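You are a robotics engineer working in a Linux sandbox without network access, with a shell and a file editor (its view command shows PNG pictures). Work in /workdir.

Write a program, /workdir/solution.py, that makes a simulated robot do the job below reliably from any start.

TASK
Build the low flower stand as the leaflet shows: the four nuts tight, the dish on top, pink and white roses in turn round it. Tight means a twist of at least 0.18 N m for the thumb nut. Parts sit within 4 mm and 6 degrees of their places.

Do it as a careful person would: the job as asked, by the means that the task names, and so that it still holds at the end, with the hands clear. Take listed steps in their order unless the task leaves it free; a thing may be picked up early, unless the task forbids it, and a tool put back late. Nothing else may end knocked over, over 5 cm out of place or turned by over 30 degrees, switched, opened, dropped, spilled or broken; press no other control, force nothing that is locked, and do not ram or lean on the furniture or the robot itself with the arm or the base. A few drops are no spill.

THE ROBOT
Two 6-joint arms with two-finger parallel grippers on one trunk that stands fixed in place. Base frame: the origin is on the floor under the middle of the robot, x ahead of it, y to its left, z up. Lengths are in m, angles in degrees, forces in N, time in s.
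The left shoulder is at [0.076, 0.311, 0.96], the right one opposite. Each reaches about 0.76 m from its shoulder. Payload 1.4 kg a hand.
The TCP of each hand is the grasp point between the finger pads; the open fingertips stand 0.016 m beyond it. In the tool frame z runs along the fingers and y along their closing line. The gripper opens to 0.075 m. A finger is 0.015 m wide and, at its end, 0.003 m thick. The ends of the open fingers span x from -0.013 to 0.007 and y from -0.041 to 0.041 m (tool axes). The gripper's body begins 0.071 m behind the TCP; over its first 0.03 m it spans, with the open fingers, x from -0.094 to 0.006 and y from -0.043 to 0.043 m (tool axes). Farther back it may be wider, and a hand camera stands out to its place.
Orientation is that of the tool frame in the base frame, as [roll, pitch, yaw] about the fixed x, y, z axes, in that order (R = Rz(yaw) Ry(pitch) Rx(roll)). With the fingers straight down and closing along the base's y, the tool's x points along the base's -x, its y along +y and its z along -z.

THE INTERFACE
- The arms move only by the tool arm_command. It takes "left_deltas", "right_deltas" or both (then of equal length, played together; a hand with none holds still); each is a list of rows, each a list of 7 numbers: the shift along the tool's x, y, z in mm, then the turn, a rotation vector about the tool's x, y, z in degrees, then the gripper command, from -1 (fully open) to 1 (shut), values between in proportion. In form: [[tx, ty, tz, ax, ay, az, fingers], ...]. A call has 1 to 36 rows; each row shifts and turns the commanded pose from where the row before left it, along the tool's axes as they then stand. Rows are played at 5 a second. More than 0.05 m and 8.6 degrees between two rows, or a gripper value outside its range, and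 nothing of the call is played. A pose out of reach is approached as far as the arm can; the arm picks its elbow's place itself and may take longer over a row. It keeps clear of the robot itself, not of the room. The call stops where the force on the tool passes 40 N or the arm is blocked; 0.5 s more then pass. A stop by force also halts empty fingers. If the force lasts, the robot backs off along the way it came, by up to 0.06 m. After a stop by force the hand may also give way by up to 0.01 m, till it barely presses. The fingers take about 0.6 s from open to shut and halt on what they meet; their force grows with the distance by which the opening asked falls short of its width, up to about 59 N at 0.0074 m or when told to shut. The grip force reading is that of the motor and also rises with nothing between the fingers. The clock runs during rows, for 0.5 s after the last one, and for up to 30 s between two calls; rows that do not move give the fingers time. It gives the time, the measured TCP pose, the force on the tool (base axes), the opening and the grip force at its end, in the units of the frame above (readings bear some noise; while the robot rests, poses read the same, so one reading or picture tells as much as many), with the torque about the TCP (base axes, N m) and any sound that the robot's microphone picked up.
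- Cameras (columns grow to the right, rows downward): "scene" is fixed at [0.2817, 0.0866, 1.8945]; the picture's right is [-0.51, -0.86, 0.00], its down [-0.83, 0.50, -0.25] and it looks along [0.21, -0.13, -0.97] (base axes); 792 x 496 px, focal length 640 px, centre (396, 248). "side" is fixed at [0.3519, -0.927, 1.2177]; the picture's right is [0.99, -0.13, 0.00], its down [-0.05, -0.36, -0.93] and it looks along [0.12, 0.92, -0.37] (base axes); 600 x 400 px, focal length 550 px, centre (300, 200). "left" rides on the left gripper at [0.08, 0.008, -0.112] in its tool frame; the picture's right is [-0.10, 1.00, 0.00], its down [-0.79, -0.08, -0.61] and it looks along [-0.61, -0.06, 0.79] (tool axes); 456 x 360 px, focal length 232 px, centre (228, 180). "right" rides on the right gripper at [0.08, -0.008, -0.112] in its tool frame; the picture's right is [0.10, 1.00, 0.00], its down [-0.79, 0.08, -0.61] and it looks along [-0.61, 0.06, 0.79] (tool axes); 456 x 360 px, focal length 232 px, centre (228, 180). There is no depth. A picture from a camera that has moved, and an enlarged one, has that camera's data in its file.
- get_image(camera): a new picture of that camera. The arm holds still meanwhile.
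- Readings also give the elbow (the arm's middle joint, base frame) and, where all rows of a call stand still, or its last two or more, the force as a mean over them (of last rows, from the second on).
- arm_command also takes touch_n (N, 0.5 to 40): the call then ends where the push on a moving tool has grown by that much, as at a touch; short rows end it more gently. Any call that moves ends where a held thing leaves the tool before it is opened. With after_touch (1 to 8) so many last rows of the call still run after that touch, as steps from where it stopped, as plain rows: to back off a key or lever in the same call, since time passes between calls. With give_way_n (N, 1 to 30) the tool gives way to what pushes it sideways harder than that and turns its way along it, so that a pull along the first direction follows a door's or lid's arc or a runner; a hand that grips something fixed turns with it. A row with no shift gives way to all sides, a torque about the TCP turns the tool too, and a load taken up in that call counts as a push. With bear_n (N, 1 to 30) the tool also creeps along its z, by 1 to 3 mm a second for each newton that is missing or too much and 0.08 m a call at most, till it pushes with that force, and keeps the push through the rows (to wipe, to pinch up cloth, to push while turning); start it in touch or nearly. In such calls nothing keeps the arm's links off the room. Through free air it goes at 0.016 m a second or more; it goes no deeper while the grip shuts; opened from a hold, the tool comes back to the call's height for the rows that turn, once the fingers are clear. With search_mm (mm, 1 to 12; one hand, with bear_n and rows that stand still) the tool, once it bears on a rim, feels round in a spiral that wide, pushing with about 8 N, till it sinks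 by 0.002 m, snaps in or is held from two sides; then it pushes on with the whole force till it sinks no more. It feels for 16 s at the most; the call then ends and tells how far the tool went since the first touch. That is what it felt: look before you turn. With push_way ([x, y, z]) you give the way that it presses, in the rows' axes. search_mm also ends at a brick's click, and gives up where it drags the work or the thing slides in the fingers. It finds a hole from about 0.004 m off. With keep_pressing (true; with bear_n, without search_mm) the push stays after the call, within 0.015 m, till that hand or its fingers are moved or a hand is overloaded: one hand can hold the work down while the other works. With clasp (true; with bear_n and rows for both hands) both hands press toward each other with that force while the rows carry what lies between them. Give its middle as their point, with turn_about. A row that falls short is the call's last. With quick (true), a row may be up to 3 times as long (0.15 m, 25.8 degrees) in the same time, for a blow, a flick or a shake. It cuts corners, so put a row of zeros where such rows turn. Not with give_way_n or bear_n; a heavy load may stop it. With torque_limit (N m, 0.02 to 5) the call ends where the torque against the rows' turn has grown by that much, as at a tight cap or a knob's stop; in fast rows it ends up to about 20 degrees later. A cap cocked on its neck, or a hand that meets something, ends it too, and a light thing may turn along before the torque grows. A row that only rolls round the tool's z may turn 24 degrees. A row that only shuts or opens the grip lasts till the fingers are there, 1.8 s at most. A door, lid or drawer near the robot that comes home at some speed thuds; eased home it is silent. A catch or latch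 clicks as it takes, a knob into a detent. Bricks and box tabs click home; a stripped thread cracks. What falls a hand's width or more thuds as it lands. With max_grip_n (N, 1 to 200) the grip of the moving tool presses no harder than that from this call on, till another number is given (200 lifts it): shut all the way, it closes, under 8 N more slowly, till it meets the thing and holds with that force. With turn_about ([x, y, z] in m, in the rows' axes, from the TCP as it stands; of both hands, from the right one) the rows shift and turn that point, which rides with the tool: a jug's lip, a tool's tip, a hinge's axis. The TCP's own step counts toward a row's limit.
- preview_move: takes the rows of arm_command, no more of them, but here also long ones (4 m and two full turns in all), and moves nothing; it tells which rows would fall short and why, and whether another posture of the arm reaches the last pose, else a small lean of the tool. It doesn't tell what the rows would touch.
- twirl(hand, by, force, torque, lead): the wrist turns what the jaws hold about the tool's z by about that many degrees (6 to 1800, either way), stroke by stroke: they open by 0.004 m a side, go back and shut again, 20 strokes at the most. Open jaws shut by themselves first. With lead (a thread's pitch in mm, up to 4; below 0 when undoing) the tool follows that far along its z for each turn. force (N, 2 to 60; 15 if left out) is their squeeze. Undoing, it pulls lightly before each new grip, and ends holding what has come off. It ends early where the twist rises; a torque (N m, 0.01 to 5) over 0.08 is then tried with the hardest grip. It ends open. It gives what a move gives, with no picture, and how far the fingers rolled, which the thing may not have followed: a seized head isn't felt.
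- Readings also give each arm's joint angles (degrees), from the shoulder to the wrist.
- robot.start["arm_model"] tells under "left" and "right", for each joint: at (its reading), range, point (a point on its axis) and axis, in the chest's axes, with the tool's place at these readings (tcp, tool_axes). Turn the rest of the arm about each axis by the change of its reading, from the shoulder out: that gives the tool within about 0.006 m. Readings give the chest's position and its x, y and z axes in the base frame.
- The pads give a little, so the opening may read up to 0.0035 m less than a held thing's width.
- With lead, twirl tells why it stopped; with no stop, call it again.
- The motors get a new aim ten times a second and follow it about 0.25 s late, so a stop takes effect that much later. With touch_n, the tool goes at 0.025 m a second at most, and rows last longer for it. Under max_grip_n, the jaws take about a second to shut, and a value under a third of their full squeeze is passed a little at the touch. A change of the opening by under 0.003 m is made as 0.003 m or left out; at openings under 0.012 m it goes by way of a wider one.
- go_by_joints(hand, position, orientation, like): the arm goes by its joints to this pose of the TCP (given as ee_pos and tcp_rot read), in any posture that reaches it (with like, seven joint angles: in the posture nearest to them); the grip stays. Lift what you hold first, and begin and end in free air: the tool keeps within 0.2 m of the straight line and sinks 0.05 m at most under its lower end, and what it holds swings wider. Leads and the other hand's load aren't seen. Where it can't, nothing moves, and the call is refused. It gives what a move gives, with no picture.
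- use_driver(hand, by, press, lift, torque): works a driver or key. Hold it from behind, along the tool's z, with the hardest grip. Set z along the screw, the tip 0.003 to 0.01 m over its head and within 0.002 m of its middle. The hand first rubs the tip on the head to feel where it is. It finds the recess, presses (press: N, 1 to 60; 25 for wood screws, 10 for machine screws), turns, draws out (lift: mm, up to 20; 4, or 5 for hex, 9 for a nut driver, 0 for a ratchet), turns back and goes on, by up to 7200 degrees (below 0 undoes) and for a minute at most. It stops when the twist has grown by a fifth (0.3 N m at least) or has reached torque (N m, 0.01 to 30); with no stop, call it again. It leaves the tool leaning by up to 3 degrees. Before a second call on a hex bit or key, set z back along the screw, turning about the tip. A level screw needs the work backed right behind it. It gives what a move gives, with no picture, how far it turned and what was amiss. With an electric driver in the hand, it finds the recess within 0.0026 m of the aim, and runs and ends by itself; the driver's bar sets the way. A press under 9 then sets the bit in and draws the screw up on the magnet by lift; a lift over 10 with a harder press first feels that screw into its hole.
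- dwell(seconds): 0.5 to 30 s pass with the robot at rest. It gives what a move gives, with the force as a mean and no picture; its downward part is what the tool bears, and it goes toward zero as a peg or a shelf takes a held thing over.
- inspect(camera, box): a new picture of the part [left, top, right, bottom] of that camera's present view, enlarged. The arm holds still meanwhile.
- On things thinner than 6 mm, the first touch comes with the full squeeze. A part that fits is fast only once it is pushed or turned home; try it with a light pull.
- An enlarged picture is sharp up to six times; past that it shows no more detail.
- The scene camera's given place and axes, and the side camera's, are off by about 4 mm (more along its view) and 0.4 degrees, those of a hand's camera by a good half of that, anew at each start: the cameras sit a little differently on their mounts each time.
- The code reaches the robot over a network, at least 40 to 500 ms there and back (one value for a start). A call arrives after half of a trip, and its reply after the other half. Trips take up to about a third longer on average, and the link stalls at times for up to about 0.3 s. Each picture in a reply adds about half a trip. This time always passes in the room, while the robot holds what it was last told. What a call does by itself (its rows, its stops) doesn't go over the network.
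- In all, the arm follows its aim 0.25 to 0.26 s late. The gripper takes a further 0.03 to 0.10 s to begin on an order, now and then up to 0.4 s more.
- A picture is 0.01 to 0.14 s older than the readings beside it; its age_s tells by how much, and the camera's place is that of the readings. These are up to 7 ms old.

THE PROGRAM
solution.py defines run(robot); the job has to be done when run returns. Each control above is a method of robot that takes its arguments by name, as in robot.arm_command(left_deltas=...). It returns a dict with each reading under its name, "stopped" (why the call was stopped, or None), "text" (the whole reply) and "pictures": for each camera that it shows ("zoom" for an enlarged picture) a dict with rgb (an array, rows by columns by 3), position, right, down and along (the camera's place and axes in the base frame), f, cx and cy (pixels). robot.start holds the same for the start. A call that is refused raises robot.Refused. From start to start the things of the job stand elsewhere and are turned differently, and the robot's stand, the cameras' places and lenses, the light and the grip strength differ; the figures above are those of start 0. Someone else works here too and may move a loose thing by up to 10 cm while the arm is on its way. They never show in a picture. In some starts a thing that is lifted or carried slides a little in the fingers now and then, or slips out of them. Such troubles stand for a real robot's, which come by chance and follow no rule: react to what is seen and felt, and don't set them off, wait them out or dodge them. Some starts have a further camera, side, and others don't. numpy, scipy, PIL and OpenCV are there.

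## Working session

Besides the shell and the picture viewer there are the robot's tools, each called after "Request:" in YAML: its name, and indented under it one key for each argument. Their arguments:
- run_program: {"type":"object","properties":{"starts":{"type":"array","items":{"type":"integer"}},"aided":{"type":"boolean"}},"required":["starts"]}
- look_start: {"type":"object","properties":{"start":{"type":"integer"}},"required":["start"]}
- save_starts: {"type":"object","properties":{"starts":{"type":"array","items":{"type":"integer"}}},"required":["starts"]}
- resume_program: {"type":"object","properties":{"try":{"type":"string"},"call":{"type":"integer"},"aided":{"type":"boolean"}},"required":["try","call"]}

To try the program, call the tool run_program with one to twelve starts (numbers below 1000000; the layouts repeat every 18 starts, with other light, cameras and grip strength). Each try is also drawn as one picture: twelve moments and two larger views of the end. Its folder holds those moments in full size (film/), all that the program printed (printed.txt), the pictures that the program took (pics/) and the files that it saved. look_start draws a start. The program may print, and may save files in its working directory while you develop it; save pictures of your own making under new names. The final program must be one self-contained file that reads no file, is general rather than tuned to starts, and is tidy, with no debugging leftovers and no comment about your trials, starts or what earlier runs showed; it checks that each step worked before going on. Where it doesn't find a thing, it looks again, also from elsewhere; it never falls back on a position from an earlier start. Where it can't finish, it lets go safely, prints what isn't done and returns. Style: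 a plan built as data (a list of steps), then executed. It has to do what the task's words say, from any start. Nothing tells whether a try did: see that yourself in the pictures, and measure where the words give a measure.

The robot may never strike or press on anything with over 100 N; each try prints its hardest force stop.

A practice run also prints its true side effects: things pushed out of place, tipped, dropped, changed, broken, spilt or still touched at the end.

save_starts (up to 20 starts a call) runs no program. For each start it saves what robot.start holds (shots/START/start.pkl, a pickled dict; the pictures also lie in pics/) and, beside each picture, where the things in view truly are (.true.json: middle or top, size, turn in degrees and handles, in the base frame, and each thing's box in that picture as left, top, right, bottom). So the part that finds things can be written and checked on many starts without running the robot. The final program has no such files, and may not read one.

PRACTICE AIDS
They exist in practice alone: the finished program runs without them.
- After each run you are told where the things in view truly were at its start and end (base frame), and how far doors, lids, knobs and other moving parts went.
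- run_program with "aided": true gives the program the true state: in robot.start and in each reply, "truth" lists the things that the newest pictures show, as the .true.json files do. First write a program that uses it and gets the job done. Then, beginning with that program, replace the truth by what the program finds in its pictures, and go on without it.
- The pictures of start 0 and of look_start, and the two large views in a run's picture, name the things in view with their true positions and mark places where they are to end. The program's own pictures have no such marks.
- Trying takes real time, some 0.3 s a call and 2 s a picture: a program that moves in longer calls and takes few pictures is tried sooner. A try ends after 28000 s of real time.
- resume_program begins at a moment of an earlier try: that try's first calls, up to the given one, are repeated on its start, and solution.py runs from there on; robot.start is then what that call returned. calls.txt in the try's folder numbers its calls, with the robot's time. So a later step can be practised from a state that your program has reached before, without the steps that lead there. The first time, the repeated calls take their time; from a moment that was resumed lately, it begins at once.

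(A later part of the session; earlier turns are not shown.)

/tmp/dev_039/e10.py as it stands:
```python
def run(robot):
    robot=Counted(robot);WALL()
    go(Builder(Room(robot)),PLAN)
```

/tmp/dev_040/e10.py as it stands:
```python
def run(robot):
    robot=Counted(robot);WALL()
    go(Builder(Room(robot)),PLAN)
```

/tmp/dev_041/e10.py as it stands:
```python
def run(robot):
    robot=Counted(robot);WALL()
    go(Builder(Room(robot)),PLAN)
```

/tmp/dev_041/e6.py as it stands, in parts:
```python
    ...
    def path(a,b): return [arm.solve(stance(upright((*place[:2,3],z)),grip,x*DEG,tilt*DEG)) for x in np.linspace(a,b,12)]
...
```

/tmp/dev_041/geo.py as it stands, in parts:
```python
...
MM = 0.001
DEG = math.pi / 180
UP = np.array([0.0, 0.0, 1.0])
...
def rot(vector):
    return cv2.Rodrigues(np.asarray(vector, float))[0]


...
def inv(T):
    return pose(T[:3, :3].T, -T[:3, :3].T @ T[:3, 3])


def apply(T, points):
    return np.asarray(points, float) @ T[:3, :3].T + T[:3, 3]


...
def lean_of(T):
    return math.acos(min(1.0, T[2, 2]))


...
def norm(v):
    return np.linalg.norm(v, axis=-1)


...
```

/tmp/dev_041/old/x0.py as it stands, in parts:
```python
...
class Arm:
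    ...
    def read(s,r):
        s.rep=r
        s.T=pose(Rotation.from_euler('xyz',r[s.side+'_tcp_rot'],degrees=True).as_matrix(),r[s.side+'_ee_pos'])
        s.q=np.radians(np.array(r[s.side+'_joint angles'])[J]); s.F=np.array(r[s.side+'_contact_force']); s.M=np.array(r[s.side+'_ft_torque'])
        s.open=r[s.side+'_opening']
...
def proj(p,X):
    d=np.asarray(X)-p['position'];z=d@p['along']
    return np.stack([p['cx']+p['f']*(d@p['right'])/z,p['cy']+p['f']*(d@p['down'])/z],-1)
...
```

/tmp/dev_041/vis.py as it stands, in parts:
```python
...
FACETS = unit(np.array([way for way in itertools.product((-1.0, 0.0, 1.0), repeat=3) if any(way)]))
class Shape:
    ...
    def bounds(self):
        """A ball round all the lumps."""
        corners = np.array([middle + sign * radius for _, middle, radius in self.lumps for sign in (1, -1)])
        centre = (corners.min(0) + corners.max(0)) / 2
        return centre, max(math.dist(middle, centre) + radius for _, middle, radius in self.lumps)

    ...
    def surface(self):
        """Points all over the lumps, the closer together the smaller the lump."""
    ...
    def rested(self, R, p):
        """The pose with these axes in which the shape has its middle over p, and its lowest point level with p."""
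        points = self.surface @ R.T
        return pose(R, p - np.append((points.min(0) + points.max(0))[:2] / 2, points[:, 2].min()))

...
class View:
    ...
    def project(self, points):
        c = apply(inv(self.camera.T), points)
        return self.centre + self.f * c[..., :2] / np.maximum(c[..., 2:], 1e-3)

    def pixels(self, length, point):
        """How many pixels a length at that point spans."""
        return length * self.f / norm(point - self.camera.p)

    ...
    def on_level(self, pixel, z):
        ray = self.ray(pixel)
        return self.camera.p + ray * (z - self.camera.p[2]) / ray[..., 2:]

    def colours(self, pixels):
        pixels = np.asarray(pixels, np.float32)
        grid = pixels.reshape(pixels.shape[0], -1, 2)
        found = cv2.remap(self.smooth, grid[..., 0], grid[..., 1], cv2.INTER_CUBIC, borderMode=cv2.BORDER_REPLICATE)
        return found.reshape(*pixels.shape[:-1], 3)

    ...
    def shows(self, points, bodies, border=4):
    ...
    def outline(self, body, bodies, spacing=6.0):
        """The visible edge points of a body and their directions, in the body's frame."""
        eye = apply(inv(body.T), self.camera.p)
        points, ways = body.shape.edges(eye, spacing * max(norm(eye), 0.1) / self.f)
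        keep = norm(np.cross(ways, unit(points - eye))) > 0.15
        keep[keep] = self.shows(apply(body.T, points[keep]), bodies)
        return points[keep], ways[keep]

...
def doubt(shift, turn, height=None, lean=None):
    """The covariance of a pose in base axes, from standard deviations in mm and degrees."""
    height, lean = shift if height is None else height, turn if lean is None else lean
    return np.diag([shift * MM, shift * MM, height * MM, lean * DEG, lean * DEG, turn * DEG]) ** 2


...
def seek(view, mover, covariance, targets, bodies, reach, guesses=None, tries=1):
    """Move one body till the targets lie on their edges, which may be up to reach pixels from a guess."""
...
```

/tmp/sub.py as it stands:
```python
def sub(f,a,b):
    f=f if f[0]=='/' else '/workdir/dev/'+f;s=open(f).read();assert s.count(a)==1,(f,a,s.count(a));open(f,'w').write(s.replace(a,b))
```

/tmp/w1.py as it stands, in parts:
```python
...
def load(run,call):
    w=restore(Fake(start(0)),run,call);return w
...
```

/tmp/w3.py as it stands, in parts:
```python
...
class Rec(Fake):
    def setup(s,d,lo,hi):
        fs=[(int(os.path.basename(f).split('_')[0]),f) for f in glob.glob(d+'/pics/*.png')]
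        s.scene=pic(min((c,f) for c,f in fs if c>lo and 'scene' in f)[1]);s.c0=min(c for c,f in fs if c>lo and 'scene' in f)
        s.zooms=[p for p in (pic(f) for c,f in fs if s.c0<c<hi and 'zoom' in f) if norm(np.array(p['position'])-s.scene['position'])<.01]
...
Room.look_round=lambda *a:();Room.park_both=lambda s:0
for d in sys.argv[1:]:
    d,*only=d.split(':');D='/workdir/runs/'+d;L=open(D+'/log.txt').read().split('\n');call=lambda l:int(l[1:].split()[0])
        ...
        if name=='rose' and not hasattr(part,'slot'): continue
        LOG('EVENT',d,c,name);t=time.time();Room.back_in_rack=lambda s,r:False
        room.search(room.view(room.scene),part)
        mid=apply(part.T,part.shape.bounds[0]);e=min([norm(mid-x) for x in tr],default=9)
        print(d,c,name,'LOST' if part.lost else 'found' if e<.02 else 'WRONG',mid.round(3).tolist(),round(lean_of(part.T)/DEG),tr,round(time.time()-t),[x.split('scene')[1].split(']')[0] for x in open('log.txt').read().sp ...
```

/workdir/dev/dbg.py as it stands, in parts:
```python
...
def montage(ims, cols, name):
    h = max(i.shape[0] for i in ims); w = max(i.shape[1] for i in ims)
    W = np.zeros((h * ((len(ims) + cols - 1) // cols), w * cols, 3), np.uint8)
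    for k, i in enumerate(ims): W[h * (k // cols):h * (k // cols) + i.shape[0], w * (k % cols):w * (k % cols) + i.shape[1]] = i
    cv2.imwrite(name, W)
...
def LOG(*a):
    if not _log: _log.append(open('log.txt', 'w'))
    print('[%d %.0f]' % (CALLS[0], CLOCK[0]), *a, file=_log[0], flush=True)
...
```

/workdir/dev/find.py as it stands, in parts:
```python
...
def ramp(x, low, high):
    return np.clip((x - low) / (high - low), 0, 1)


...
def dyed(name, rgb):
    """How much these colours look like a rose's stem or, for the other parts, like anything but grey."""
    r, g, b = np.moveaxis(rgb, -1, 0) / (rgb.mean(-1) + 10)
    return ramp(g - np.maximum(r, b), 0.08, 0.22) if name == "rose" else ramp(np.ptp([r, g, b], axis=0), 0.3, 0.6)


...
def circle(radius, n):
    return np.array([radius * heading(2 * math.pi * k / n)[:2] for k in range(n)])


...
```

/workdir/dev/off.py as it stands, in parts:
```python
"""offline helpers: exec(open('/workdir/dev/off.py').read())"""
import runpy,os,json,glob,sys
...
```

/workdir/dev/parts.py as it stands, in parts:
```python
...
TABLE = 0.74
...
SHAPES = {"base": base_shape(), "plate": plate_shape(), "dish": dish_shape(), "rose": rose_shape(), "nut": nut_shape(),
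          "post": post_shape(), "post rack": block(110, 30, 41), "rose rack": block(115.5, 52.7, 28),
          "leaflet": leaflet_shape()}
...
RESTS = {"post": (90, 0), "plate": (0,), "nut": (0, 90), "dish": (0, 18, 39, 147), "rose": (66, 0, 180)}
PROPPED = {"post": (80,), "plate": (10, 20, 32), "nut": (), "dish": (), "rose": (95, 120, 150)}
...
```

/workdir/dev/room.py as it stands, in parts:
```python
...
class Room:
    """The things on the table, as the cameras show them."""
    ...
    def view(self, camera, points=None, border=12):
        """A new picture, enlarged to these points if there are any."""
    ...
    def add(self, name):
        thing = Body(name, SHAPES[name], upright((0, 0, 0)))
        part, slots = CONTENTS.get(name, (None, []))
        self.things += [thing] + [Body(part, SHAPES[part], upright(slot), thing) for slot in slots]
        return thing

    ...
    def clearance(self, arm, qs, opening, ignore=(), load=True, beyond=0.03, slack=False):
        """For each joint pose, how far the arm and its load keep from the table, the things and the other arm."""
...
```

```bash
cd /workdir; ls runs/041_start75/pics | grep png | awk -F_ '$1>=700 && $1<=760' | tr '\n' ' '; grep -n "^\[7[0-5][0-9] " runs/041_start75/log.txt | grep -v "lock\|stand\|settle\|route" | cut -c1-200 | head -40; for d in /tmp/o3_*; do grep -l "041_start75 737" $d/log.txt; done; sed -n '/^class View/,/def outline/p' dev/vis.py
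```

```text
700_zoom.png 701_scene.png 702_zoom.png 703_zoom.png 704_zoom.png 705_zoom.png 706_zoom.png 707_zoom.png 710_left.png 711_left.png 712_zoom.png 713_zoom.png 714_zoom.png 715_zoom.png 716_zoom.png 717_zoom.png 722_right.png 723_right.png 724_zoom.png 725_zoom.png 726_zoom.png 727_zoom.png 728_zoom.png 729_zoom.png 734_left.png 735_left.png 736_zoom.png 737_zoom.png 738_zoom.png 739_zoom.png 740_zoom.png 741_zoom.png 747_right.png 748_right.png 749_zoom.png 750_zoom.png 751_zoom.png 752_zoom.png 753_zoom.png 754_zoom.png 756_scene.png 759_scene.png 760_zoom.png 1022:[700 1254]   identify (269, 114) 0.033 [(0.32, 90), (0.32, 90), (0.29, 90), (0.29, 90), (0.29, 90)]
1023:[700 1254]   peak (166, 130) 28.4
1024:[701 1254]   identify (166, 130) 0.04 [(0.34, 90), (0.32, 0), (0.28, 90), (0.26, 90), (0.25, 90)]
1025:[701 1254]   peak (284, 112) 26.0
1026:[702 1254]   identify (284, 112) 0.034 [(0.27, 90), (0.26, 90), (0.26, 90), (0.24, 90), (0.22, 90)]
1027:[702 1254]   peak (233, 158) 23.0
1028:[703 1254]   identify (233, 158) 0.035 [(0.33, 90), (0.32, 90), (0.28, 90), (0.27, 90), (0.27, 90)]
1029:[703 1254]   peak (154, 131) 20.3
1030:[704 1254]   identify (154, 131) 0.04 [(0.39, 90), (0.28, 90), (0.26, 90), (0.24, 90), (0.22, 90)]
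1031:[704 1254] SEARCH nut right [0.   0.35 0.32 0.34 0.27 0.33 0.39] (array([ 0.6 , -0.06,  0.79]), 90)
1032:[704 1254] TROUBLE a nut is nowhere to be seen 
1033:[704 1254] FAILED nut a
1034:[704 1254] CHECKPOINT failed
1035:[706 1261] TRUTH [[0.584, 0.012, 0.928], [0.353, 0.275, 0.751]]
1036:[706 1261] CHECKPOINT nut b
1038:[712 1269] fetch nut left 0.9 [0.34 0.28 0.74] 30
1042:[716 1280] TROUBLE the nut is not where it was 
1044:[724 1288]   peak (236, 291) 65.1
1045:[725 1288]   identify (236, 291) 0.0 [(0.72, 0), (0.43, 90), (0.38, 90), (0.37, 90), (0.35, 90)]
1046:[725 1288] SEARCH nut scene [0.   0.72] (array([0.38, 0.33, 0.74]), 0)
1047:[725 1288] fetch nut left 0.9 [0.38 0.33 0.74] 30
1051:[729 1299] look [('nut', [(40, 31)], array([ 0.79,  0.27,  0.  ,  0.  , -0.  , -0.  ]))]
1054:[731 1302] look [('nut', [(32, 16)], array([ 0.2 ,  0.45,  0.  , -0.  , -0.  ,  0.  ]))]
1058:[734 1308] shut 0.0245 12.9 [ 0.96 -0.25  1.19 -0.   -0.28  0.  ]
1059:[735 1310] lifted 0.0245 21.4
1061:[737 1315] DROP nut 5 11 [0.455, 0.2651, 0.8277]
1062:[739 1318] TRUTH [[0.584, 0.012, 0.928], [0.409, 0.319, 0.751]]
1063:[739 1318] TROUBLE the nut has slipped out of the fingers 
1065:[748 1328]   peak (245, 284) 65.2
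1066:[749 1328]   identify (245, 284) 0.0 [(0.75, 0), (0.35, 90), (0.35, 90), (0.33, 90), (0.31, 90)]
1067:[749 1328] SEARCH nut scene [0.   0.75] (array([0.4 , 0.32, 0.74]), 0)
1068:[749 1328] fetch nut left 0.9 [0.4  0.32 0.74] 30
1072:[753 1344] look [('nut', [(40, 28)], array([ 0.71,  0.49,  0.  ,  0.  , -0.  , -0.  ]))]
1075:[755 1347] look [('nut', [(32, 15)], array([-0.12,  1.14,  0.  ,  0.  , -0.  , -0.  ]))]
1078:[757 1350] shut 0.0248 12.8 [-0.56 -0.27 -0.15 -0.05 -0.01 -0.04]
1079:[758 1352] lifted 0.0245 21.8
/tmp/o3_14550/log.txt
class View:
    """One picture. Its camera is a Body, shared by all pictures taken from that very place."""

    def __init__(self, picture, camera, screens=()):
        self.rgb = np.asarray(picture["rgb"], np.float32)
        self.smooth = cv2.GaussianBlur(self.rgb, (0, 0), 0.7)
        self.f, self.centre = picture["f"], np.array([picture["cx"], picture["cy"]]) - 0.5
        self.size = np.array(self.rgb.shape[1::-1])
        self.camera, self.screens, self.maps = camera, list(screens), None

    def project(self, points):
        c = apply(inv(self.camera.T), points)
        return self.centre + self.f * c[..., :2] / np.maximum(c[..., 2:], 1e-3)

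    def pixels(self, length, point):
        """How many pixels a length at that point spans."""
        return length * self.f / norm(point - self.camera.p)

    def ray(self, pixel):
        flat = (np.asarray(pixel, float) - self.centre) / self.f
        return np.concatenate([flat, np.ones_like(flat[..., :1])], -1) @ self.camera.T[:3, :3].T

    def on_level(self, pixel, z):
        ray = self.ray(pixel)
        return self.camera.p + ray * (z - self.camera.p[2]) / ray[..., 2:]

    def colours(self, pixels):
        pixels = np.asarray(pixels, np.float32)
        grid = pixels.reshape(pixels.shape[0], -1, 2)
        found = cv2.remap(self.smooth, grid[..., 0], grid[..., 1], cv2.INTER_CUBIC, borderMode=cv2.BORDER_REPLICATE)
        return found.reshape(*pixels.shape[:-1], 3)

    def hue(self, points):
        """The usual colour at these points, without its brightness."""
        return unit(np.median(self.colours(self.project(points)), axis=0))

    def shows(self, points, bodies, border=4):
        pixels = self.project(points)
        seen = np.all((pixels > border) & (pixels < self.size - 1 - border), 1)
        seen &= (points - self.camera.p) @ self.camera.T[:3, 2] > 0.02
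        for body in itertools.chain(bodies, self.screens):
            if seen.any():
                back = inv(body.T)
                seen[seen] = ~body.shape.hides(apply(back, points[seen]), apply(back, self.camera.p), body.margin)
        return seen

    def outline(self, body, bodies, spacing=6.0):grep: /tmp/o3_14468/log.txt: No such file or directory
grep: /tmp/o3_14469/log.txt: No such file or directory
```

```bash
cd /workdir; sed -n '1,6p;700,712p' runs/041_start75/calls.txt | cut -c1-150; wc -l runs/041_start75/calls.txt; ls runs/041_start75/pics/*.png | wc -l;  ls runs/041_start75/pics | sort -n | tail -2; tail -2 runs/041_start75/log.txt; ls runs/041_start75/pics | sort -n | grep png | head -30 | tr '\n' ' '
```

```text
1 0.9 s go_by_joints
2 5.3 s arm_command
3 5.4 s inspect
4 6.4 s go_by_joints
5 10.7 s arm_command
6 10.8 s inspect
700 1255.6 s inspect
701 1256.3 s inspect
702 1257.0 s inspect
703 1257.7 s inspect
704 1258.4 s inspect
705 1261.1 s dwell
706 1261.2 s get_image
707 1262.1 s go_by_joints
708 1269.2 s arm_command
709 1269.3 s get_image
710 1269.5 s inspect
711 1269.9 s inspect
712 1270.2 s inspect
1972 runs/041_start75/calls.txt
1082
2025_zoom.json
2025_zoom.png
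[1968 3631]   closer rose 45 60 [-0.22 -0.89 -0.   -0.    0.   -1.23]
[1972 3634] wall 19:35:27 679.3602259
000_left.png 000_right.png 000_scene.png 000_side.png 004_zoom.png 008_zoom.png 009_scene.png 010_zoom.png 012_zoom.png 013_zoom.png 014_zoom.png 015_zoom.png 016_zoom.png 017_zoom.png 021_left.png 025_left.png 029_right.png 033_right.png 040_scene.png 041_zoom.png 042_zoom.png 043_zoom.png 044_zoom.png 049_zoom.png 051_zoom.png 066_zoom.png 068_zoom.png 069_zoom.png 070_zoom.png 075_zoom.png 
```

```bash
cd /workdir; export OMP_NUM_THREADS=1; python - <<'E'
exec(open('/tmp/sub.py').read())
sub('/tmp/w3.py',"""        fs=[(int(os.path.basename(f).split('_')[0]),f) for f in glob.glob(d+'/pics/*.png')]
""","""        fs=[f for n,f in sorted((int(os.path.basename(f).split('_')[0]),f) for f in glob.glob(d+'/pics/*.png')) if n]
        cs=[int(l.split()[0]) for l in open(d+'/calls.txt') if 'inspect' in l or 'get_image' in l];assert len(cs)==len(fs),(len(cs),len(fs));fs=list(zip(cs,fs))
""")
E
rm -rf /tmp/o3_*
(PAR=1 timeout 570 python /tmp/w3.py 041_start75:rose 041_start66:nut 041_start70:rose > /tmp/a.txt 2>&1 &  PAR=1 timeout 570 python /tmp/w3.py 041_start68:rose 041_start75:nut 041_start70:nut 041_start68:nut > /tmp/b.txt 2>&1; wait); cut -c1-260 /tmp/a.txt /tmp/b.txt
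```

```text
041_start75 856 rose LOST [0.505, -0.218, 0.863] 0 [] 18 [' [0.   0.03 0.06 0.04 0.05', ' [0.   0.   0.11 0.03 0.42 0.05 0.1 ']
041_start75 923 rose LOST [0.449, -0.391, 0.858] 0 [] 12 [' [0.   0.03', ' [0.   0.   0.04 0.39 0.   0.02 0.  ']
041_start75 983 rose LOST [0.483, -0.328, 0.918] 0 [[0.425, -0.408, 0.796]] 13 [' [0.   0.12 0.04', ' [0.   0.04 0.   0.06 0.   0.   0.  ']
041_start75 1388 rose LOST [0.557, -0.055, 1.087] 0 [[-0.129, -1.31, 0.018], [0.424, -0.408, 0.796]] 12 [' [0.   0.13', ' [0.   0.09 0.04 0.24 0.13 0.   0.06']
041_start75 1763 rose LOST [0.448, -0.195, 0.865] 0 [[-0.123, -1.305, 0.018], [0.424, -0.408, 0.796]] 14 [' [0.   0.06 0.05', ' [0.   0.03 0.   0.13 0.24 0.05 0.03']
041_start75 1824 rose found [0.342, -0.469, 0.757] 65 [[-0.123, -1.305, 0.018], [0.353, -0.473, 0.754]] 4 [' [0.   0.62', ' [0.   0.62']
041_start66 297 nut LOST [0.496, 0.121, 1.019] 0 [[0.399, 0.328, 0.751], [0.462, 0.369, 0.751]] 5 [' [0. 0.', ' [0.   0.18 0.   0.   0.15 0.   0.  ']
041_start66 766 nut LOST [0.483, 0.121, 0.977] 0 [[0.397, 0.21, 0.752], [0.462, 0.369, 0.751]] 4 [' [0.   0.47 0.  ', ' [0.   0.47 0.31 0.17 0.12']
041_start70 518 rose LOST [0.483, -0.113, 1.12] 0 [] 14 [' [0.   0.12 0.1 ', ' [0.   0.22 0.39 0.34 0.29 0.46 0.  ']
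041_start70 935 rose LOST [0.429, -0.288, 0.868] 0 [] 12 [' [0.   0.06', ' [0.   0.   0.3  0.17 0.38 0.07 0.  ']
041_start70 1004 rose LOST [0.468, 0.023, 1.103] 0 [[0.578, -0.07, 0.014]] 12 [' [0.   0.07', ' [0.   0.22 0.36 0.28 0.31 0.26 0.39']
041_start70 1166 rose LOST [0.471, -0.172, 0.872] 0 [[0.603, -0.076, 0.014]] 14 [' [0.   0.07 0.07', ' [0.   0.27 0.19 0.15 0.   0.51 0.13']
041_start70 1227 rose LOST [0.421, -0.085, 0.984] 0 [[0.45, -0.054, 0.758], [0.603, -0.076, 0.014]] 15 [' [0.   0.37 0.07 0.09', ' [0.   0.38 0.21 0.36 0.51 0.29']
041_start70 1306 rose LOST [0.474, 0.003, 1.101] 0 [[0.45, -0.054, 0.758], [0.603, -0.076, 0.014], [0.569, 0.157, 0.762]] 14 [' [0.   0.37 0.04', ' [0.   0.25 0.37 0.29 0.34 0.4  0.44']
041_start68 477 rose LOST [0.569, -0.042, 1.098] 0 [[0.702, 0.015, 0.754]] 8 [' [0.   0.43 0.06', ' [0.   0.43 0.03']
041_start68 612 rose LOST [0.53, -0.16, 0.86] 0 [[0.702, 0.015, 0.754]] 4 [' [0', ' [0.   0.45 0.03']
041_start68 657 rose LOST [0.572, -0.196, 0.858] 0 [[0.702, 0.015, 0.754]] 12 [' [0.   0.06', ' [0.   0.24 0.02 0.03 0.04 0.25']
041_start68 716 rose found [0.569, -0.056, 0.763] 122 [[0.702, 0.015, 0.754], [0.565, -0.051, 0.763]] 10 [' [0.   0.62 0.13', ' [0.   0.62 0.45 0.06']
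041_start68 783 rose LOST [0.511, -0.028, 1.161] 0 [[0.702, 0.015, 0.754], [-0.421, -0.883, 0.018], [0.565, -0.051, 0.763]] 9 [' [0.   0.03', ' [0.   0.36 0.45 0.02']
041_start68 846 rose LOST [0.537, -0.246, 0.874] 0 [[0.702, 0.015, 0.754], [-0.675, -0.436, 0.018], [0.565, -0.051, 0.763]] 8 [' [0', ' [0.   0.02 0.07 0.24 0.04']
041_start75 312 nut found [0.576, 0.015, 0.927] 0 [[0.584, 0.012, 0.928], [0.353, 0.275, 0.751]] 8 [' [0.   0.54 0.   0.52 0.54', ' [0.   0.03 0.12 0.21 0.26 0.11 0.26']
041_start75 737 nut found [0.399, 0.32, 0.751] 0 [[0.584, 0.012, 0.928], [0.409, 0.319, 0.751]] 2 [' [0.   0.51 0.  ', ' [0.   0.53']
041_start70 317 nut found [0.501, 0.319, 0.751] 0 [[0.508, 0.318, 0.751], [0.458, 0.405, 0.751]] 1 [' [0.   0.72 0.  ']
041_start70 388 nut LOST [0.515, 0.25, 0.961] 0 [[0.508, 0.318, 0.751], [0.339, 0.184, 0.752]] 5 [' [0.   0.48 0.  ', ' [0.   0.48 0.   0.01 0.06 0.   0.02']
041_start68 301 nut LOST [0.26, 0.18, 0.794] 0 [[0.32, 0.114, 0.751], [0.253, 0.178, 0.751]] 3 [' [0.   0.31', ' [0.   0.3  0.06 0.07 0.24 0.07']
041_start68 363 nut WRONG [0.431, 0.072, 0.751] 0 [[0.32, 0.114, 0.751], [0.617, 0.028, 0.934]] 1 [' [0.   0.67 0.  ']
```

```bash
cd /workdir; export OMP_NUM_THREADS=1; cat > /tmp/w4.py <<'E'
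src=open('/tmp/w3.py').read()
a=src.index('for d in sys.argv[1:]:')
exec(src[:a])
DATA=[];CUR={}
def identify(self, view, pixel, part):
    others, shape = [thing for thing in self.things if thing is not part and not thing.lost], part.shape
    ray = np.linspace(view.camera.p, view.on_level(pixel, TABLE), 800)
    blocked = np.min([thing.shape.clearance(apply(inv(thing.T), ray), 0.01) for thing in others], axis=0) < 0
    floor = ray[np.argmax(blocked), 2] if blocked.any() else TABLE
    middle = view.on_level(pixel, floor + np.ptp(shape.surface[:, 2]) / 2 * (shape.size < 0.09))
    closer = self.view(view.camera, middle + 1.9 * shape.size * FACETS)
    rows=[]
    for level, lean in itertools.product([floor], RESTS[part.name] + PROPPED[part.name]):
        for bearing in range(0, 360 if lean % 180 else 1, 30):
            guesses = [shape.rested(rot(UP * (bearing + turn) * DEG) @ rot((0, lean * DEG, 0)), np.append(middle[:2], level)) for turn in ((0, -10, 10) if lean else (0,))]
            part.T = guesses[0]
            unsure = doubt(30, 8, 0.1 * shape.size / MM, 6) if lean % 90 else doubt(30, 8, 0.01, 0.01)
            seen, found = seek(closer, part, unsure, [part], self.things, closer.pixels(0.7 * shape.size, middle), guesses, 1 if lean else 3)
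            gaps = [thing.shape.clearance(apply(inv(thing.T) @ part.T, shape.surface), 0.01) for thing in others]
            if found > 15:
                core = apply(part.T, np.outer(np.linspace(0.1, 0.55, 8), UP) * part.shape.surface[:, 2].max())
                x, y = np.clip(view.project(core).round(), 0, view.size - 1).astype(int).T
                rows.append(dict(T=part.T,lean=lean,seen=seen,found=found,full=len(closer.outline(part, [part])[0]),gap=np.percentile(np.min(gaps, axis=0), 3),shows=closer.shows(core, others),rgb=closer.colours(closer.project(core)),change=norm(view.smooth[y, x] - self.earlier[y, x]),px=closer.project(core)))
    DATA.append(dict(CUR,pixel=pixel,rows=rows,img=cv2.imencode('.jpg',closer.rgb.astype(np.uint8)[:,:,::-1])[1],f=closer.f,c=closer.centre,cam=view.camera.T,floor=floor))
    return 0,None
Room.identify=identify
exec(src[a:].replace("LOG('EVENT',d,c,name);","CUR.update(d=d,call=c,name=name,tr=tr);").replace("        mid=apply","        print(d,c,name,flush=True);continue\n        mid=apply"))
pickle.dump(DATA,open('/tmp/data_%d.pkl'%os.getpid(),'wb'))
E
rm -f /tmp/data_*.pkl
A=$(for s in 65 66 69 70 71 72; do echo 041_start$s:nut 041_start$s:rose; done); B=$(for s in 68 74 75; do echo 041_start$s:nut 041_start$s:rose; done; for s in 65 66 67 68 69 70 71 72 73 74 75 76; do echo 040_start$s:nut; done)
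(PAR=1 timeout 570 python /tmp/w4.py $A > /tmp/a.txt 2>&1 &  PAR=1 timeout 570 python /tmp/w4.py $B > /tmp/b.txt 2>&1; wait); tail -3 /tmp/a.txt /tmp/b.txt | cut -c1-200; ls /tmp/data_*
```

```text
/tmp/data_14660.pkl
/tmp/data_14661.pkltail: option used in invalid context -- 3
```

```bash
cd /workdir; export OMP_NUM_THREADS=1; wc -l /tmp/a.txt /tmp/b.txt; cat > /tmp/w5.py <<'E'
exec(open('/workdir/dev/off.py').read())
D=[x for f in glob.glob('/tmp/data_*.pkl') for x in pickle.load(open(f,'rb'))]
print(len(D))
ims=[];seenk=set()
for x in D:
    sh=SHAPES[x['name']]
    cam=x['cam'];proj=lambda p:(lambda c:x['c']+x['f']*c[...,:2]/c[...,2:])(apply(inv(cam),p))
    near=[t for t in x['tr'] if norm(proj(np.array(t))-[396,248])<150 and t[2]>.7]
    k=(x['d'],x['name'],tuple(np.round(near[0],2))) if near else None
    if not near or k in seenk: continue
    seenk.add(k)
    rows=[r for r in x['rows'] if norm(proj(apply(r['T'],sh.bounds[0]))-proj(np.array(near[0])))<90]
    if not rows: print(k,'none');continue
    r=max(rows,key=lambda r:r['found']/(max(r['seen'],.7*r['full'])+4)-.04*(r['lean']>0)-.06*(r['lean'] in PROPPED[x['name']]))
    c=r['rgb'];n=c/(c.mean(-1,keepdims=True)+10)
    print(len(ims),k,r['lean'],round(lean_of(r['T'])/DEG),r['found'],r['seen'],r['full'],'gap',round(r['gap']*1e3),'rgb',c.mean(0).round(),'ptp',np.ptp(n,axis=1).mean().round(2),'g',(n[:,1]-n[:,[0,2]].max(1)).round(2) if x['name']=='rose' else '','chg',r['change'].mean().round(),r['shows'].sum())
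    im=cv2.imdecode(x['img'],1)
    for p in r['px']: cv2.circle(im,tuple(int(v) for v in p),2,(255,0,0),-1)
    cv2.putText(im,str(len(ims)),(230,110),0,1,(0,255,255),2);ims.append(cv2.resize(im[68:428,216:576],(240,240)))
montage(ims,7,'/tmp/m.jpg')
E
python /tmp/w5.py | sed 's/np.float64//g' | cut -c1-220
```

```text
 10 /tmp/a.txt
 16 /tmp/b.txt
 26 total
165
0 ('041_start66', 'nut', ((0.4), (0.21), (0.75))) 90 90 32 51 51 gap 30 rgb [223. 195. 147.] ptp 0.44 g  chg 163.0 8
1 ('041_start70', 'nut', ((0.51), (0.32), (0.75))) 0 0 57 74 74 gap 11 rgb [237. 198. 120.] ptp 0.62 g  chg 141.0 8
2 ('041_start70', 'nut', ((0.34), (0.18), (0.75))) 90 90 50 72 72 gap 73 rgb [239. 205. 137.] ptp 0.52 g  chg 167.0 8
3 ('041_start70', 'rose', ((0.45), (-0.05), (0.76))) 66 68 41 58 60 gap 3 rgb [181. 193. 148.] ptp 0.28 g [ 0.17  0.14  0.13  0.11  0.09  0.08 -0.05 -0.06] chg 119.0 8
4 ('041_start70', 'rose', ((0.57), (0.16), (0.76))) 95 97 45 66 96 gap -3 rgb [146. 137. 117.] ptp 0.26 g [-0.23 -0.15 -0.05  0.1   0.12 -0.09 -0.05 -0.05] chg 82.0 7
5 ('041_start68', 'nut', ((0.25), (0.18), (0.75))) 0 0 65 72 71 gap 30 rgb [247. 238. 201.] ptp 0.2 g  chg 27.0 8
6 ('041_start68', 'nut', ((0.32), (0.11), (0.75))) 0 0 44 79 79 gap -2 rgb [249. 240. 206.] ptp 0.18 g  chg 4.0 8
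7 ('041_start68', 'rose', ((0.7), (0.02), (0.75))) 66 66 32 48 48 gap 11 rgb [160. 134.  96.] ptp 0.49 g [ 0.22  0.22  0.18 -0.01 -0.26 -0.42 -0.48 -0.51] chg 84.0 8
8 ('041_start68', 'rose', ((0.56), (-0.05), (0.76))) 120 122 53 78 97 gap 5 rgb [111. 114.  77.] ptp 0.41 g [-0.27  0.1   0.19  0.21  0.21  0.19  0.19 -0.3 ] chg 69.0 7
9 ('041_start75', 'nut', ((0.58), (0.01), (0.93))) 0 0 47 61 85 gap -1 rgb [230. 210. 156.] ptp 0.41 g  chg 66.0 8
10 ('041_start75', 'nut', ((0.41), (0.32), (0.75))) 0 0 52 69 70 gap 25 rgb [235. 220. 167.] ptp 0.34 g  chg 160.0 8
11 ('041_start75', 'rose', ((0.42), (-0.41), (0.8))) 66 67 17 39 48 gap -12 rgb [156. 165. 117.] ptp 0.4 g [ 0.2   0.21  0.21  0.21  0.22  0.23 -0.35 -0.37] chg 101.0 8
12 ('041_start75', 'rose', ((0.35), (-0.47), (0.75))) 66 65 37 49 49 gap 57 rgb [136. 123.  93.] ptp 0.41 g [ 0.26  0.26  0.25  0.2  -0.09 -0.31 -0.4  -0.44] chg 74.0 8
```

View /tmp/m.jpg

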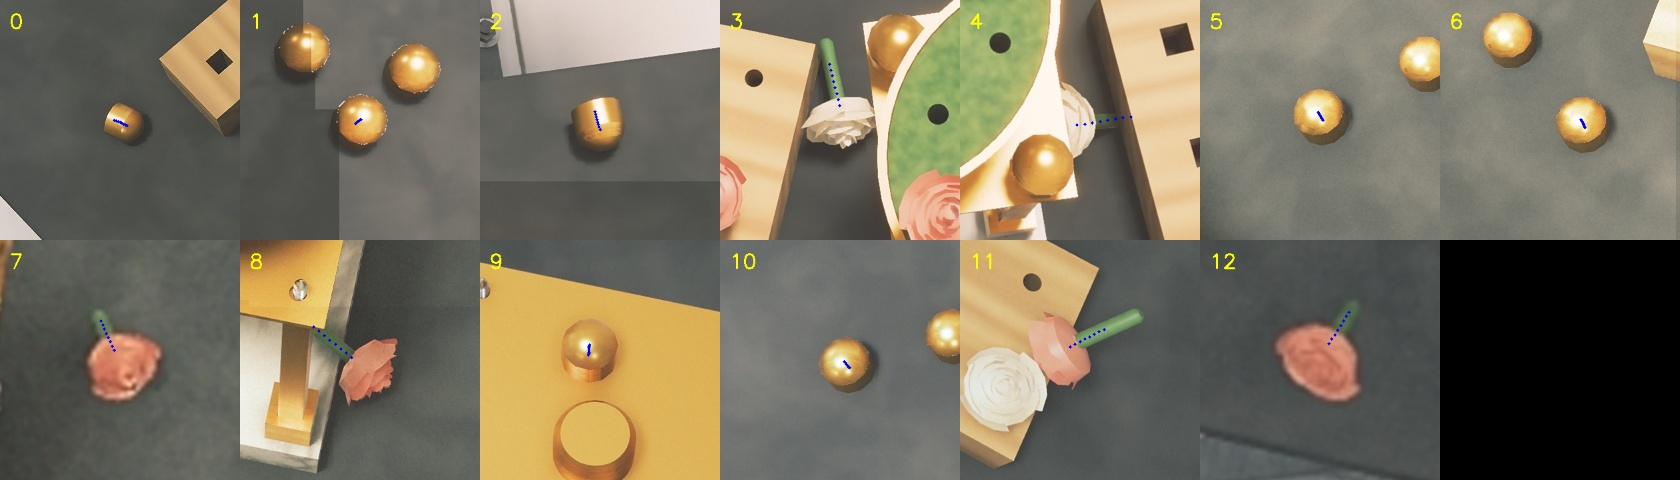

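```bash
cd /workdir; export OMP_NUM_THREADS=1; cat > /tmp/w6.py <<'E'
exec(open('/workdir/dev/off.py').read())
D=[x for f in glob.glob('/tmp/data_*.pkl') for x in pickle.load(open(f,'rb'))]
res={'nut':([],[]),'rose':([],[])};ims=[]
for x in D:
    nm=x['name'];sh=SHAPES[nm]
    cam=x['cam'];proj=lambda p:(lambda c:x['c']+x['f']*c[...,:2]/c[...,2:])(apply(inv(cam),p))
    im=cv2.imdecode(x['img'],1)[:,:,::-1].astype(np.float32)
    best=(0,None,0,0,0)
    for r in x['rows']:
        if r['gap']<-.005: continue
        S=sh.surface;core=apply(r['T'],S[S[:,2]<.6*S[:,2].max()]*[.7,.7,1]);px=np.clip(proj(core).round(),0,[791,495]).astype(int)
        col=np.percentile(dyed(nm,im[px[:,1],px[:,0]]),70)
        raw=r['found']/(max(r['seen'],.7*r['full'])+4);chg=ramp(r['change'],12,28).mean()
        s=raw*(0.4+(0.8 if nm=='rose' else .6)*col)*(.8+.4*chg)-.04*(r['lean']>0)-.06*(r['lean'] in PROPPED[nm])
        if s>best[0]: best=(s,r,raw,col,chg)
    s,r,raw,col,chg=best
    if r is None: continue
    true=any(norm(proj(apply(r['T'],sh.bounds[0]))-proj(np.array(t)))<90 and t[2]>.7 for t in x['tr'])
    res[nm][true].append((round(s,2),round(raw,2),round(col,2),round(chg,2),x['d'][4:],x['call']))
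    if not true and s>.42:
        i=cv2.imdecode(x['img'],1)
        for p in r['px']: cv2.circle(i,tuple(int(v) for v in p),2,(255,0,0),-1)
        cv2.putText(i,'%s %.2f'%(nm,s),(230,110),0,1,(0,255,255),2);ims.append(cv2.resize(i[68:428,216:576],(240,240)))
for nm in res:
    for t in(1,0): print(nm,t,len(res[nm][t]),[tuple(float(v) if not isinstance(v,str) else v for v in r) for r in sorted(res[nm][t],reverse=True)[:(30 if t else 8)]])
montage(ims[:21],7,'/tmp/m.jpg')
E
python /tmp/w6.py
```

```text
nut 1 14 [(0.9900000095367432, 0.86, 1.0, 0.8999999761581421, 'start68', 301.0), (0.9599999785423279, 0.83, 1.0, 0.8999999761581421, 'start68', 301.0), (0.8899999856948853, 0.74, 1.0, 1.0, 'start75', 737.0), (0.8799999952316284, 0.73, 1.0, 1.0, 'start70', 317.0), (0.8799999952316284, 0.73, 1.0, 1.0, 'start70', 317.0), (0.8700000047683716, 0.72, 1.0, 1.0, 'start75', 312.0), (0.8600000143051147, 0.72, 1.0, 1.0, 'start75', 312.0), (0.8500000238418579, 0.71, 1.0, 1.0, 'start75', 737.0), (0.8399999737739563, 0.7, 1.0, 1.0, 'start75', 312.0), (0.7799999713897705, 0.68, 1.0, 1.0, 'start70', 388.0), (0.75, 0.66, 1.0, 1.0, 'start70', 388.0), (0.6600000262260437, 0.58, 1.0, 1.0, 'start66', 766.0), (0.6600000262260437, 0.58, 1.0, 1.0, 'start66', 766.0), (0.41999998688697815, 0.53, 1.0, 0.0, 'start68', 301.0)]
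nut 0 22 [(0.9599999785423279, 0.8, 1.0, 1.0, 'start68', 363.0), (0.9399999976158142, 0.78, 1.0, 1.0, 'start68', 363.0), (0.5799999833106995, 0.52, 1.0, 1.0, 'start68', 363.0), (0.3199999928474426, 0.45, 1.0, 0.0, 'start75', 312.0), (0.23999999463558197, 0.35, 0.9900000095367432, 0.0, 'start66', 766.0), (0.20999999344348907, 0.26, 1.0, 0.0, 'start75', 312.0), (0.20000000298023224, 0.3, 1.0, 0.0, 'start66', 766.0), (0.20000000298023224, 0.3, 1.0, 0.0, 'start66', 297.0)]
rose 1 23 [(0.9599999785423279, 0.7, 0.9900000095367432, 0.9900000095367432, 'start75', 1824.0), (0.9599999785423279, 0.7, 0.9900000095367432, 0.9900000095367432, 'start75', 1824.0), (0.8500000238418579, 0.66, 0.8999999761581421, 1.0, 'start70', 1227.0), (0.8299999833106995, 0.66, 0.8700000047683716, 1.0, 'start70', 1227.0), (0.7400000095367432, 0.65, 0.9200000166893005, 0.8500000238418579, 'start68', 716.0), (0.7200000286102295, 0.65, 0.8999999761581421, 0.8500000238418579, 'start68', 716.0), (0.6899999976158142, 0.76, 1.0, 0.0, 'start68', 783.0), (0.6899999976158142, 0.76, 1.0, 0.0, 'start68', 716.0), (0.6899999976158142, 0.76, 1.0, 0.0, 'start68', 612.0), (0.6800000071525574, 0.62, 0.7099999785423279, 1.0, 'start68', 477.0), (0.6800000071525574, 0.62, 0.7099999785423279, 1.0, 'start68', 477.0), (0.6100000143051147, 0.71, 0.8999999761581421, 0.03999999910593033, 'start70', 1306.0), (0.4300000071525574, 0.6, 0.8799999952316284, 0.0, 'start68', 783.0), (0.3700000047683716, 0.56, 0.6499999761581421, 0.0, 'start68', 657.0), (0.3499999940395355, 0.56, 0.6100000143051147, 0.0, 'start68', 846.0), (0.23000000417232513, 0.27, 1.0, 0.09000000357627869, 'start75', 1388.0), (0.18000000715255737, 0.55, 0.0, 0.44999998807907104, 'start70', 1306.0), (0.17000000178813934, 0.54, 0.0, 0.44999998807907104, 'start70', 1306.0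), (0.12999999523162842, 0.51, 0.0, 0.75, 'start70', 1227.0), (0.10999999940395355, 0.31, 0.5299999713897705, 0.0, 'start68', 846.0), (0.07999999821186066, 0.38, 0.0, 1.0, 'start75', 983.0), (0.07999999821186066, 0.38, 0.0, 1.0, 'start75', 983.0), (0.05000000074505806, 0.27, 0.0, 0.0, 'start75', 1763.0)]
rose 0 76 [(0.47999998927116394, 0.58, 0.9100000262260437, 0.0, 'start75', 856.0), (0.4000000059604645, 0.52, 1.0, 0.0, 'start75', 856.0), (0.3400000035762787, 0.61, 0.6299999952316284, 0.0, 'start70', 1166.0), (0.2199999988079071, 0.34, 1.0, 0.0, 'start75', 856.0), (0.20999999344348907, 0.5, 0.28999999165534973, 0.0, 'start70', 518.0), (0.20999999344348907, 0.42, 0.4099999964237213, 0.0, 'start70', 935.0), (0.20000000298023224, 0.44, 0.3400000035762787, 0.0, 'start70', 1306.0), (0.18000000715255737, 0.48, 0.0, 0.8700000047683716, 'start75', 1388.0)]
```

View /tmp/m.jpg

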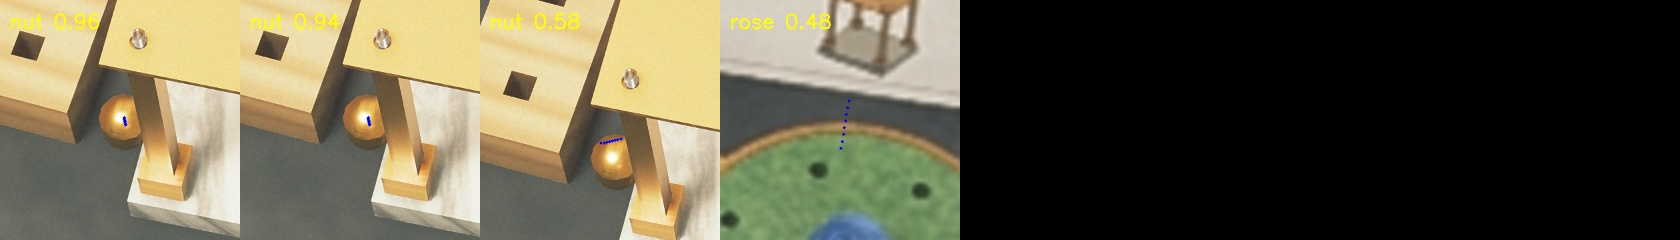

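```bash
cd /workdir; export OMP_NUM_THREADS=1; python - <<'E'
exec(open('/tmp/sub.py').read())
sub('/workdir/dev/room.py',"""        core = apply(part.T, np.outer(np.linspace(0.1, 0.55, 8), UP) * part.shape.surface[:, 2].max())
        core = core[closer.shows(core, others)]
        if part.shape.size > 0.05 or not len(core):
            return 1.0
        credit = 0.3 + (1.0 if part.name == "rose" else 0.7) * dyed(part.name, closer.colours(closer.project(core))).mean()
""","""        surface = part.shape.surface
        core = apply(part.T, surface[surface[:, 2] < 0.6 * surface[:, 2].max()] * [0.7, 0.7, 1])
        core = core[closer.shows(core, others)]
        if part.shape.size > 0.05 or not len(core):
            return 1.0
        colour = np.percentile(dyed(part.name, closer.colours(closer.project(core))), 70)
        credit = 0.4 + (0.8 if part.name == "rose" else 0.6) * colour
""")
E
./mk.sh work.py e10.py; rm -rf /tmp/o3_*
(PAR=1 timeout 570 python /tmp/w3.py 041_start75:rose 041_start66:nut 041_start70:rose > /tmp/a.txt 2>&1 &  PAR=1 timeout 570 python /tmp/w3.py 041_start68:rose 041_start75:nut 041_start70:nut 041_start68:nut 041_start66:dish 041_start70:plate > /tmp/b.txt 2>&1; wait); cut -c1-230 /tmp/a.txt /tmp/b.txt
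```

```text
041_start75 856 rose LOST [0.505, -0.218, 0.863] 0 [] 18 [' [0.   0.06 0.09 0.07 0.08', ' [0.   0.   0.12 0.06 0.25 0.1  0.14']
041_start75 923 rose LOST [0.449, -0.391, 0.858] 0 [] 12 [' [0.   0.05', ' [0.   0.   0.07 0.1  0.   0.07 0.01']
041_start75 983 rose LOST [0.483, -0.328, 0.918] 0 [[0.425, -0.408, 0.796]] 14 [' [0.   0.16 0.08', ' [0.   0.08 0.   0.09 0.02 0.   0.  ']
041_start75 1388 rose LOST [0.557, -0.055, 1.087] 0 [[-0.129, -1.31, 0.018], [0.424, -0.408, 0.796]] 13 [' [0.   0.17', ' [0.   0.13 0.07 0.28 0.13 0.   0.09']
041_start75 1763 rose LOST [0.448, -0.195, 0.865] 0 [[-0.123, -1.305, 0.018], [0.424, -0.408, 0.796]] 14 [' [0.   0.09 0.08', ' [0.   0.05 0.   0.11 0.24 0.08 0.06']
041_start75 1824 rose found [0.342, -0.469, 0.757] 65 [[-0.123, -1.305, 0.018], [0.353, -0.473, 0.754]] 2 [' [0.  0.9']
041_start66 297 nut LOST [0.496, 0.121, 1.019] 0 [[0.399, 0.328, 0.751], [0.462, 0.369, 0.751]] 5 [' [0. 0.', ' [0.   0.2  0.   0.   0.15 0.   0.  ']
041_start66 766 nut found [0.39, 0.209, 0.752] 90 [[0.397, 0.21, 0.752], [0.462, 0.369, 0.751]] 1 [' [0.   0.65 0.  ']
041_start70 518 rose LOST [0.483, -0.113, 1.12] 0 [] 15 [' [0.   0.13 0.15', ' [0.   0.22 0.39 0.34 0.22 0.46 0.  ']
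041_start70 935 rose LOST [0.429, -0.288, 0.868] 0 [] 12 [' [0.   0.12', ' [0.   0.   0.26 0.   0.38 0.1  0.  ']
041_start70 1004 rose LOST [0.468, 0.023, 1.103] 0 [[0.578, -0.07, 0.014]] 11 [' [0.   0.12', ' [0.   0.22 0.36 0.24 0.21 0.26 0.39']
041_start70 1166 rose LOST [0.471, -0.172, 0.872] 0 [[0.603, -0.076, 0.014]] 14 [' [0.   0.11 0.1 ', ' [0.   0.27 0.19 0.07 0.   0.51 0.13']
041_start70 1227 rose found [0.453, -0.052, 0.756] 68 [[0.45, -0.054, 0.758], [0.603, -0.076, 0.014]] 2 [' [0.   0.86']
041_start70 1306 rose found [0.454, -0.052, 0.756] 68 [[0.45, -0.054, 0.758], [0.603, -0.076, 0.014], [0.569, 0.157, 0.762]] 14 [' [0.   0.37 0.06', ' [0.   0.6  0.37 0.21 0.34 0.4  0.44']
041_start68 477 rose found [0.701, 0.012, 0.757] 66 [[0.702, 0.015, 0.754]] 8 [' [0.   0.61 0.1 ', ' [0.   0.61 0.05']
041_start68 612 rose found [0.701, 0.011, 0.757] 65 [[0.702, 0.015, 0.754]] 4 [' [0', ' [0.   0.69 0.05']
041_start68 657 rose LOST [0.572, -0.196, 0.858] 0 [[0.702, 0.015, 0.754]] 11 [' [0.   0.09', ' [0.   0.37 0.04 0.06 0.06 0.25']
041_start68 716 rose found [0.569, -0.056, 0.763] 122 [[0.702, 0.015, 0.754], [0.565, -0.051, 0.763]] 4 [' [0.   0.74 0.17']
041_start68 783 rose found [0.701, 0.011, 0.757] 65 [[0.702, 0.015, 0.754], [-0.421, -0.883, 0.018], [0.565, -0.051, 0.763]] 8 [' [0.   0.05', ' [0.   0.46 0.69 0.04']
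041_start68 846 rose LOST [0.537, -0.246, 0.874] 0 [[0.702, 0.015, 0.754], [-0.675, -0.436, 0.018], [0.565, -0.051, 0.763]] 7 [' [0', ' [0.   0.04 0.13 0.36 0.07']
041_start75 312 nut found [0.576, 0.015, 0.927] 0 [[0.584, 0.012, 0.928], [0.353, 0.275, 0.751]] 1 [' [0.   0.84']
041_start75 737 nut found [0.399, 0.32, 0.751] 0 [[0.584, 0.012, 0.928], [0.409, 0.319, 0.751]] 1 [' [0.   0.85']
041_start70 317 nut found [0.501, 0.319, 0.751] 0 [[0.508, 0.318, 0.751], [0.458, 0.405, 0.751]] 1 [' [0.   0.88']
041_start70 388 nut found [0.333, 0.184, 0.752] 90 [[0.508, 0.318, 0.751], [0.339, 0.184, 0.752]] 1 [' [0.   0.75 0.  ']
041_start68 301 nut found [0.254, 0.178, 0.751] 0 [[0.32, 0.114, 0.751], [0.253, 0.178, 0.751]] 1 [' [0.   0.75']
041_start68 363 nut WRONG [0.431, 0.072, 0.751] 0 [[0.32, 0.114, 0.751], [0.617, 0.028, 0.934]] 1 [' [0.   0.96']
041_start66 875 dish found [0.625, -0.205, 0.797] 147 [[0.623, -0.208, 0.787]] 5 [' [0.   0.79']
041_start70 245 plate found [0.636, 0.369, 0.742] 0 [[0.643, 0.367, 0.751]] 8 [' [0.   0.98']
```

```bash
cd /workdir; ./mk.sh work.py e10.py; rm -rf /tmp/dev_042; cp -r dev /tmp/dev_042; rm -rf /tmp/o3_*; df -h /workdir /tmp | cat; du -sh runs
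```

```text
Filesystem      Size  Used Avail Use% Mounted on
/dev/vda        252G   19G   63G  23% /
/dev/vda        252G   19G   63G  23% /
17G	runs
```

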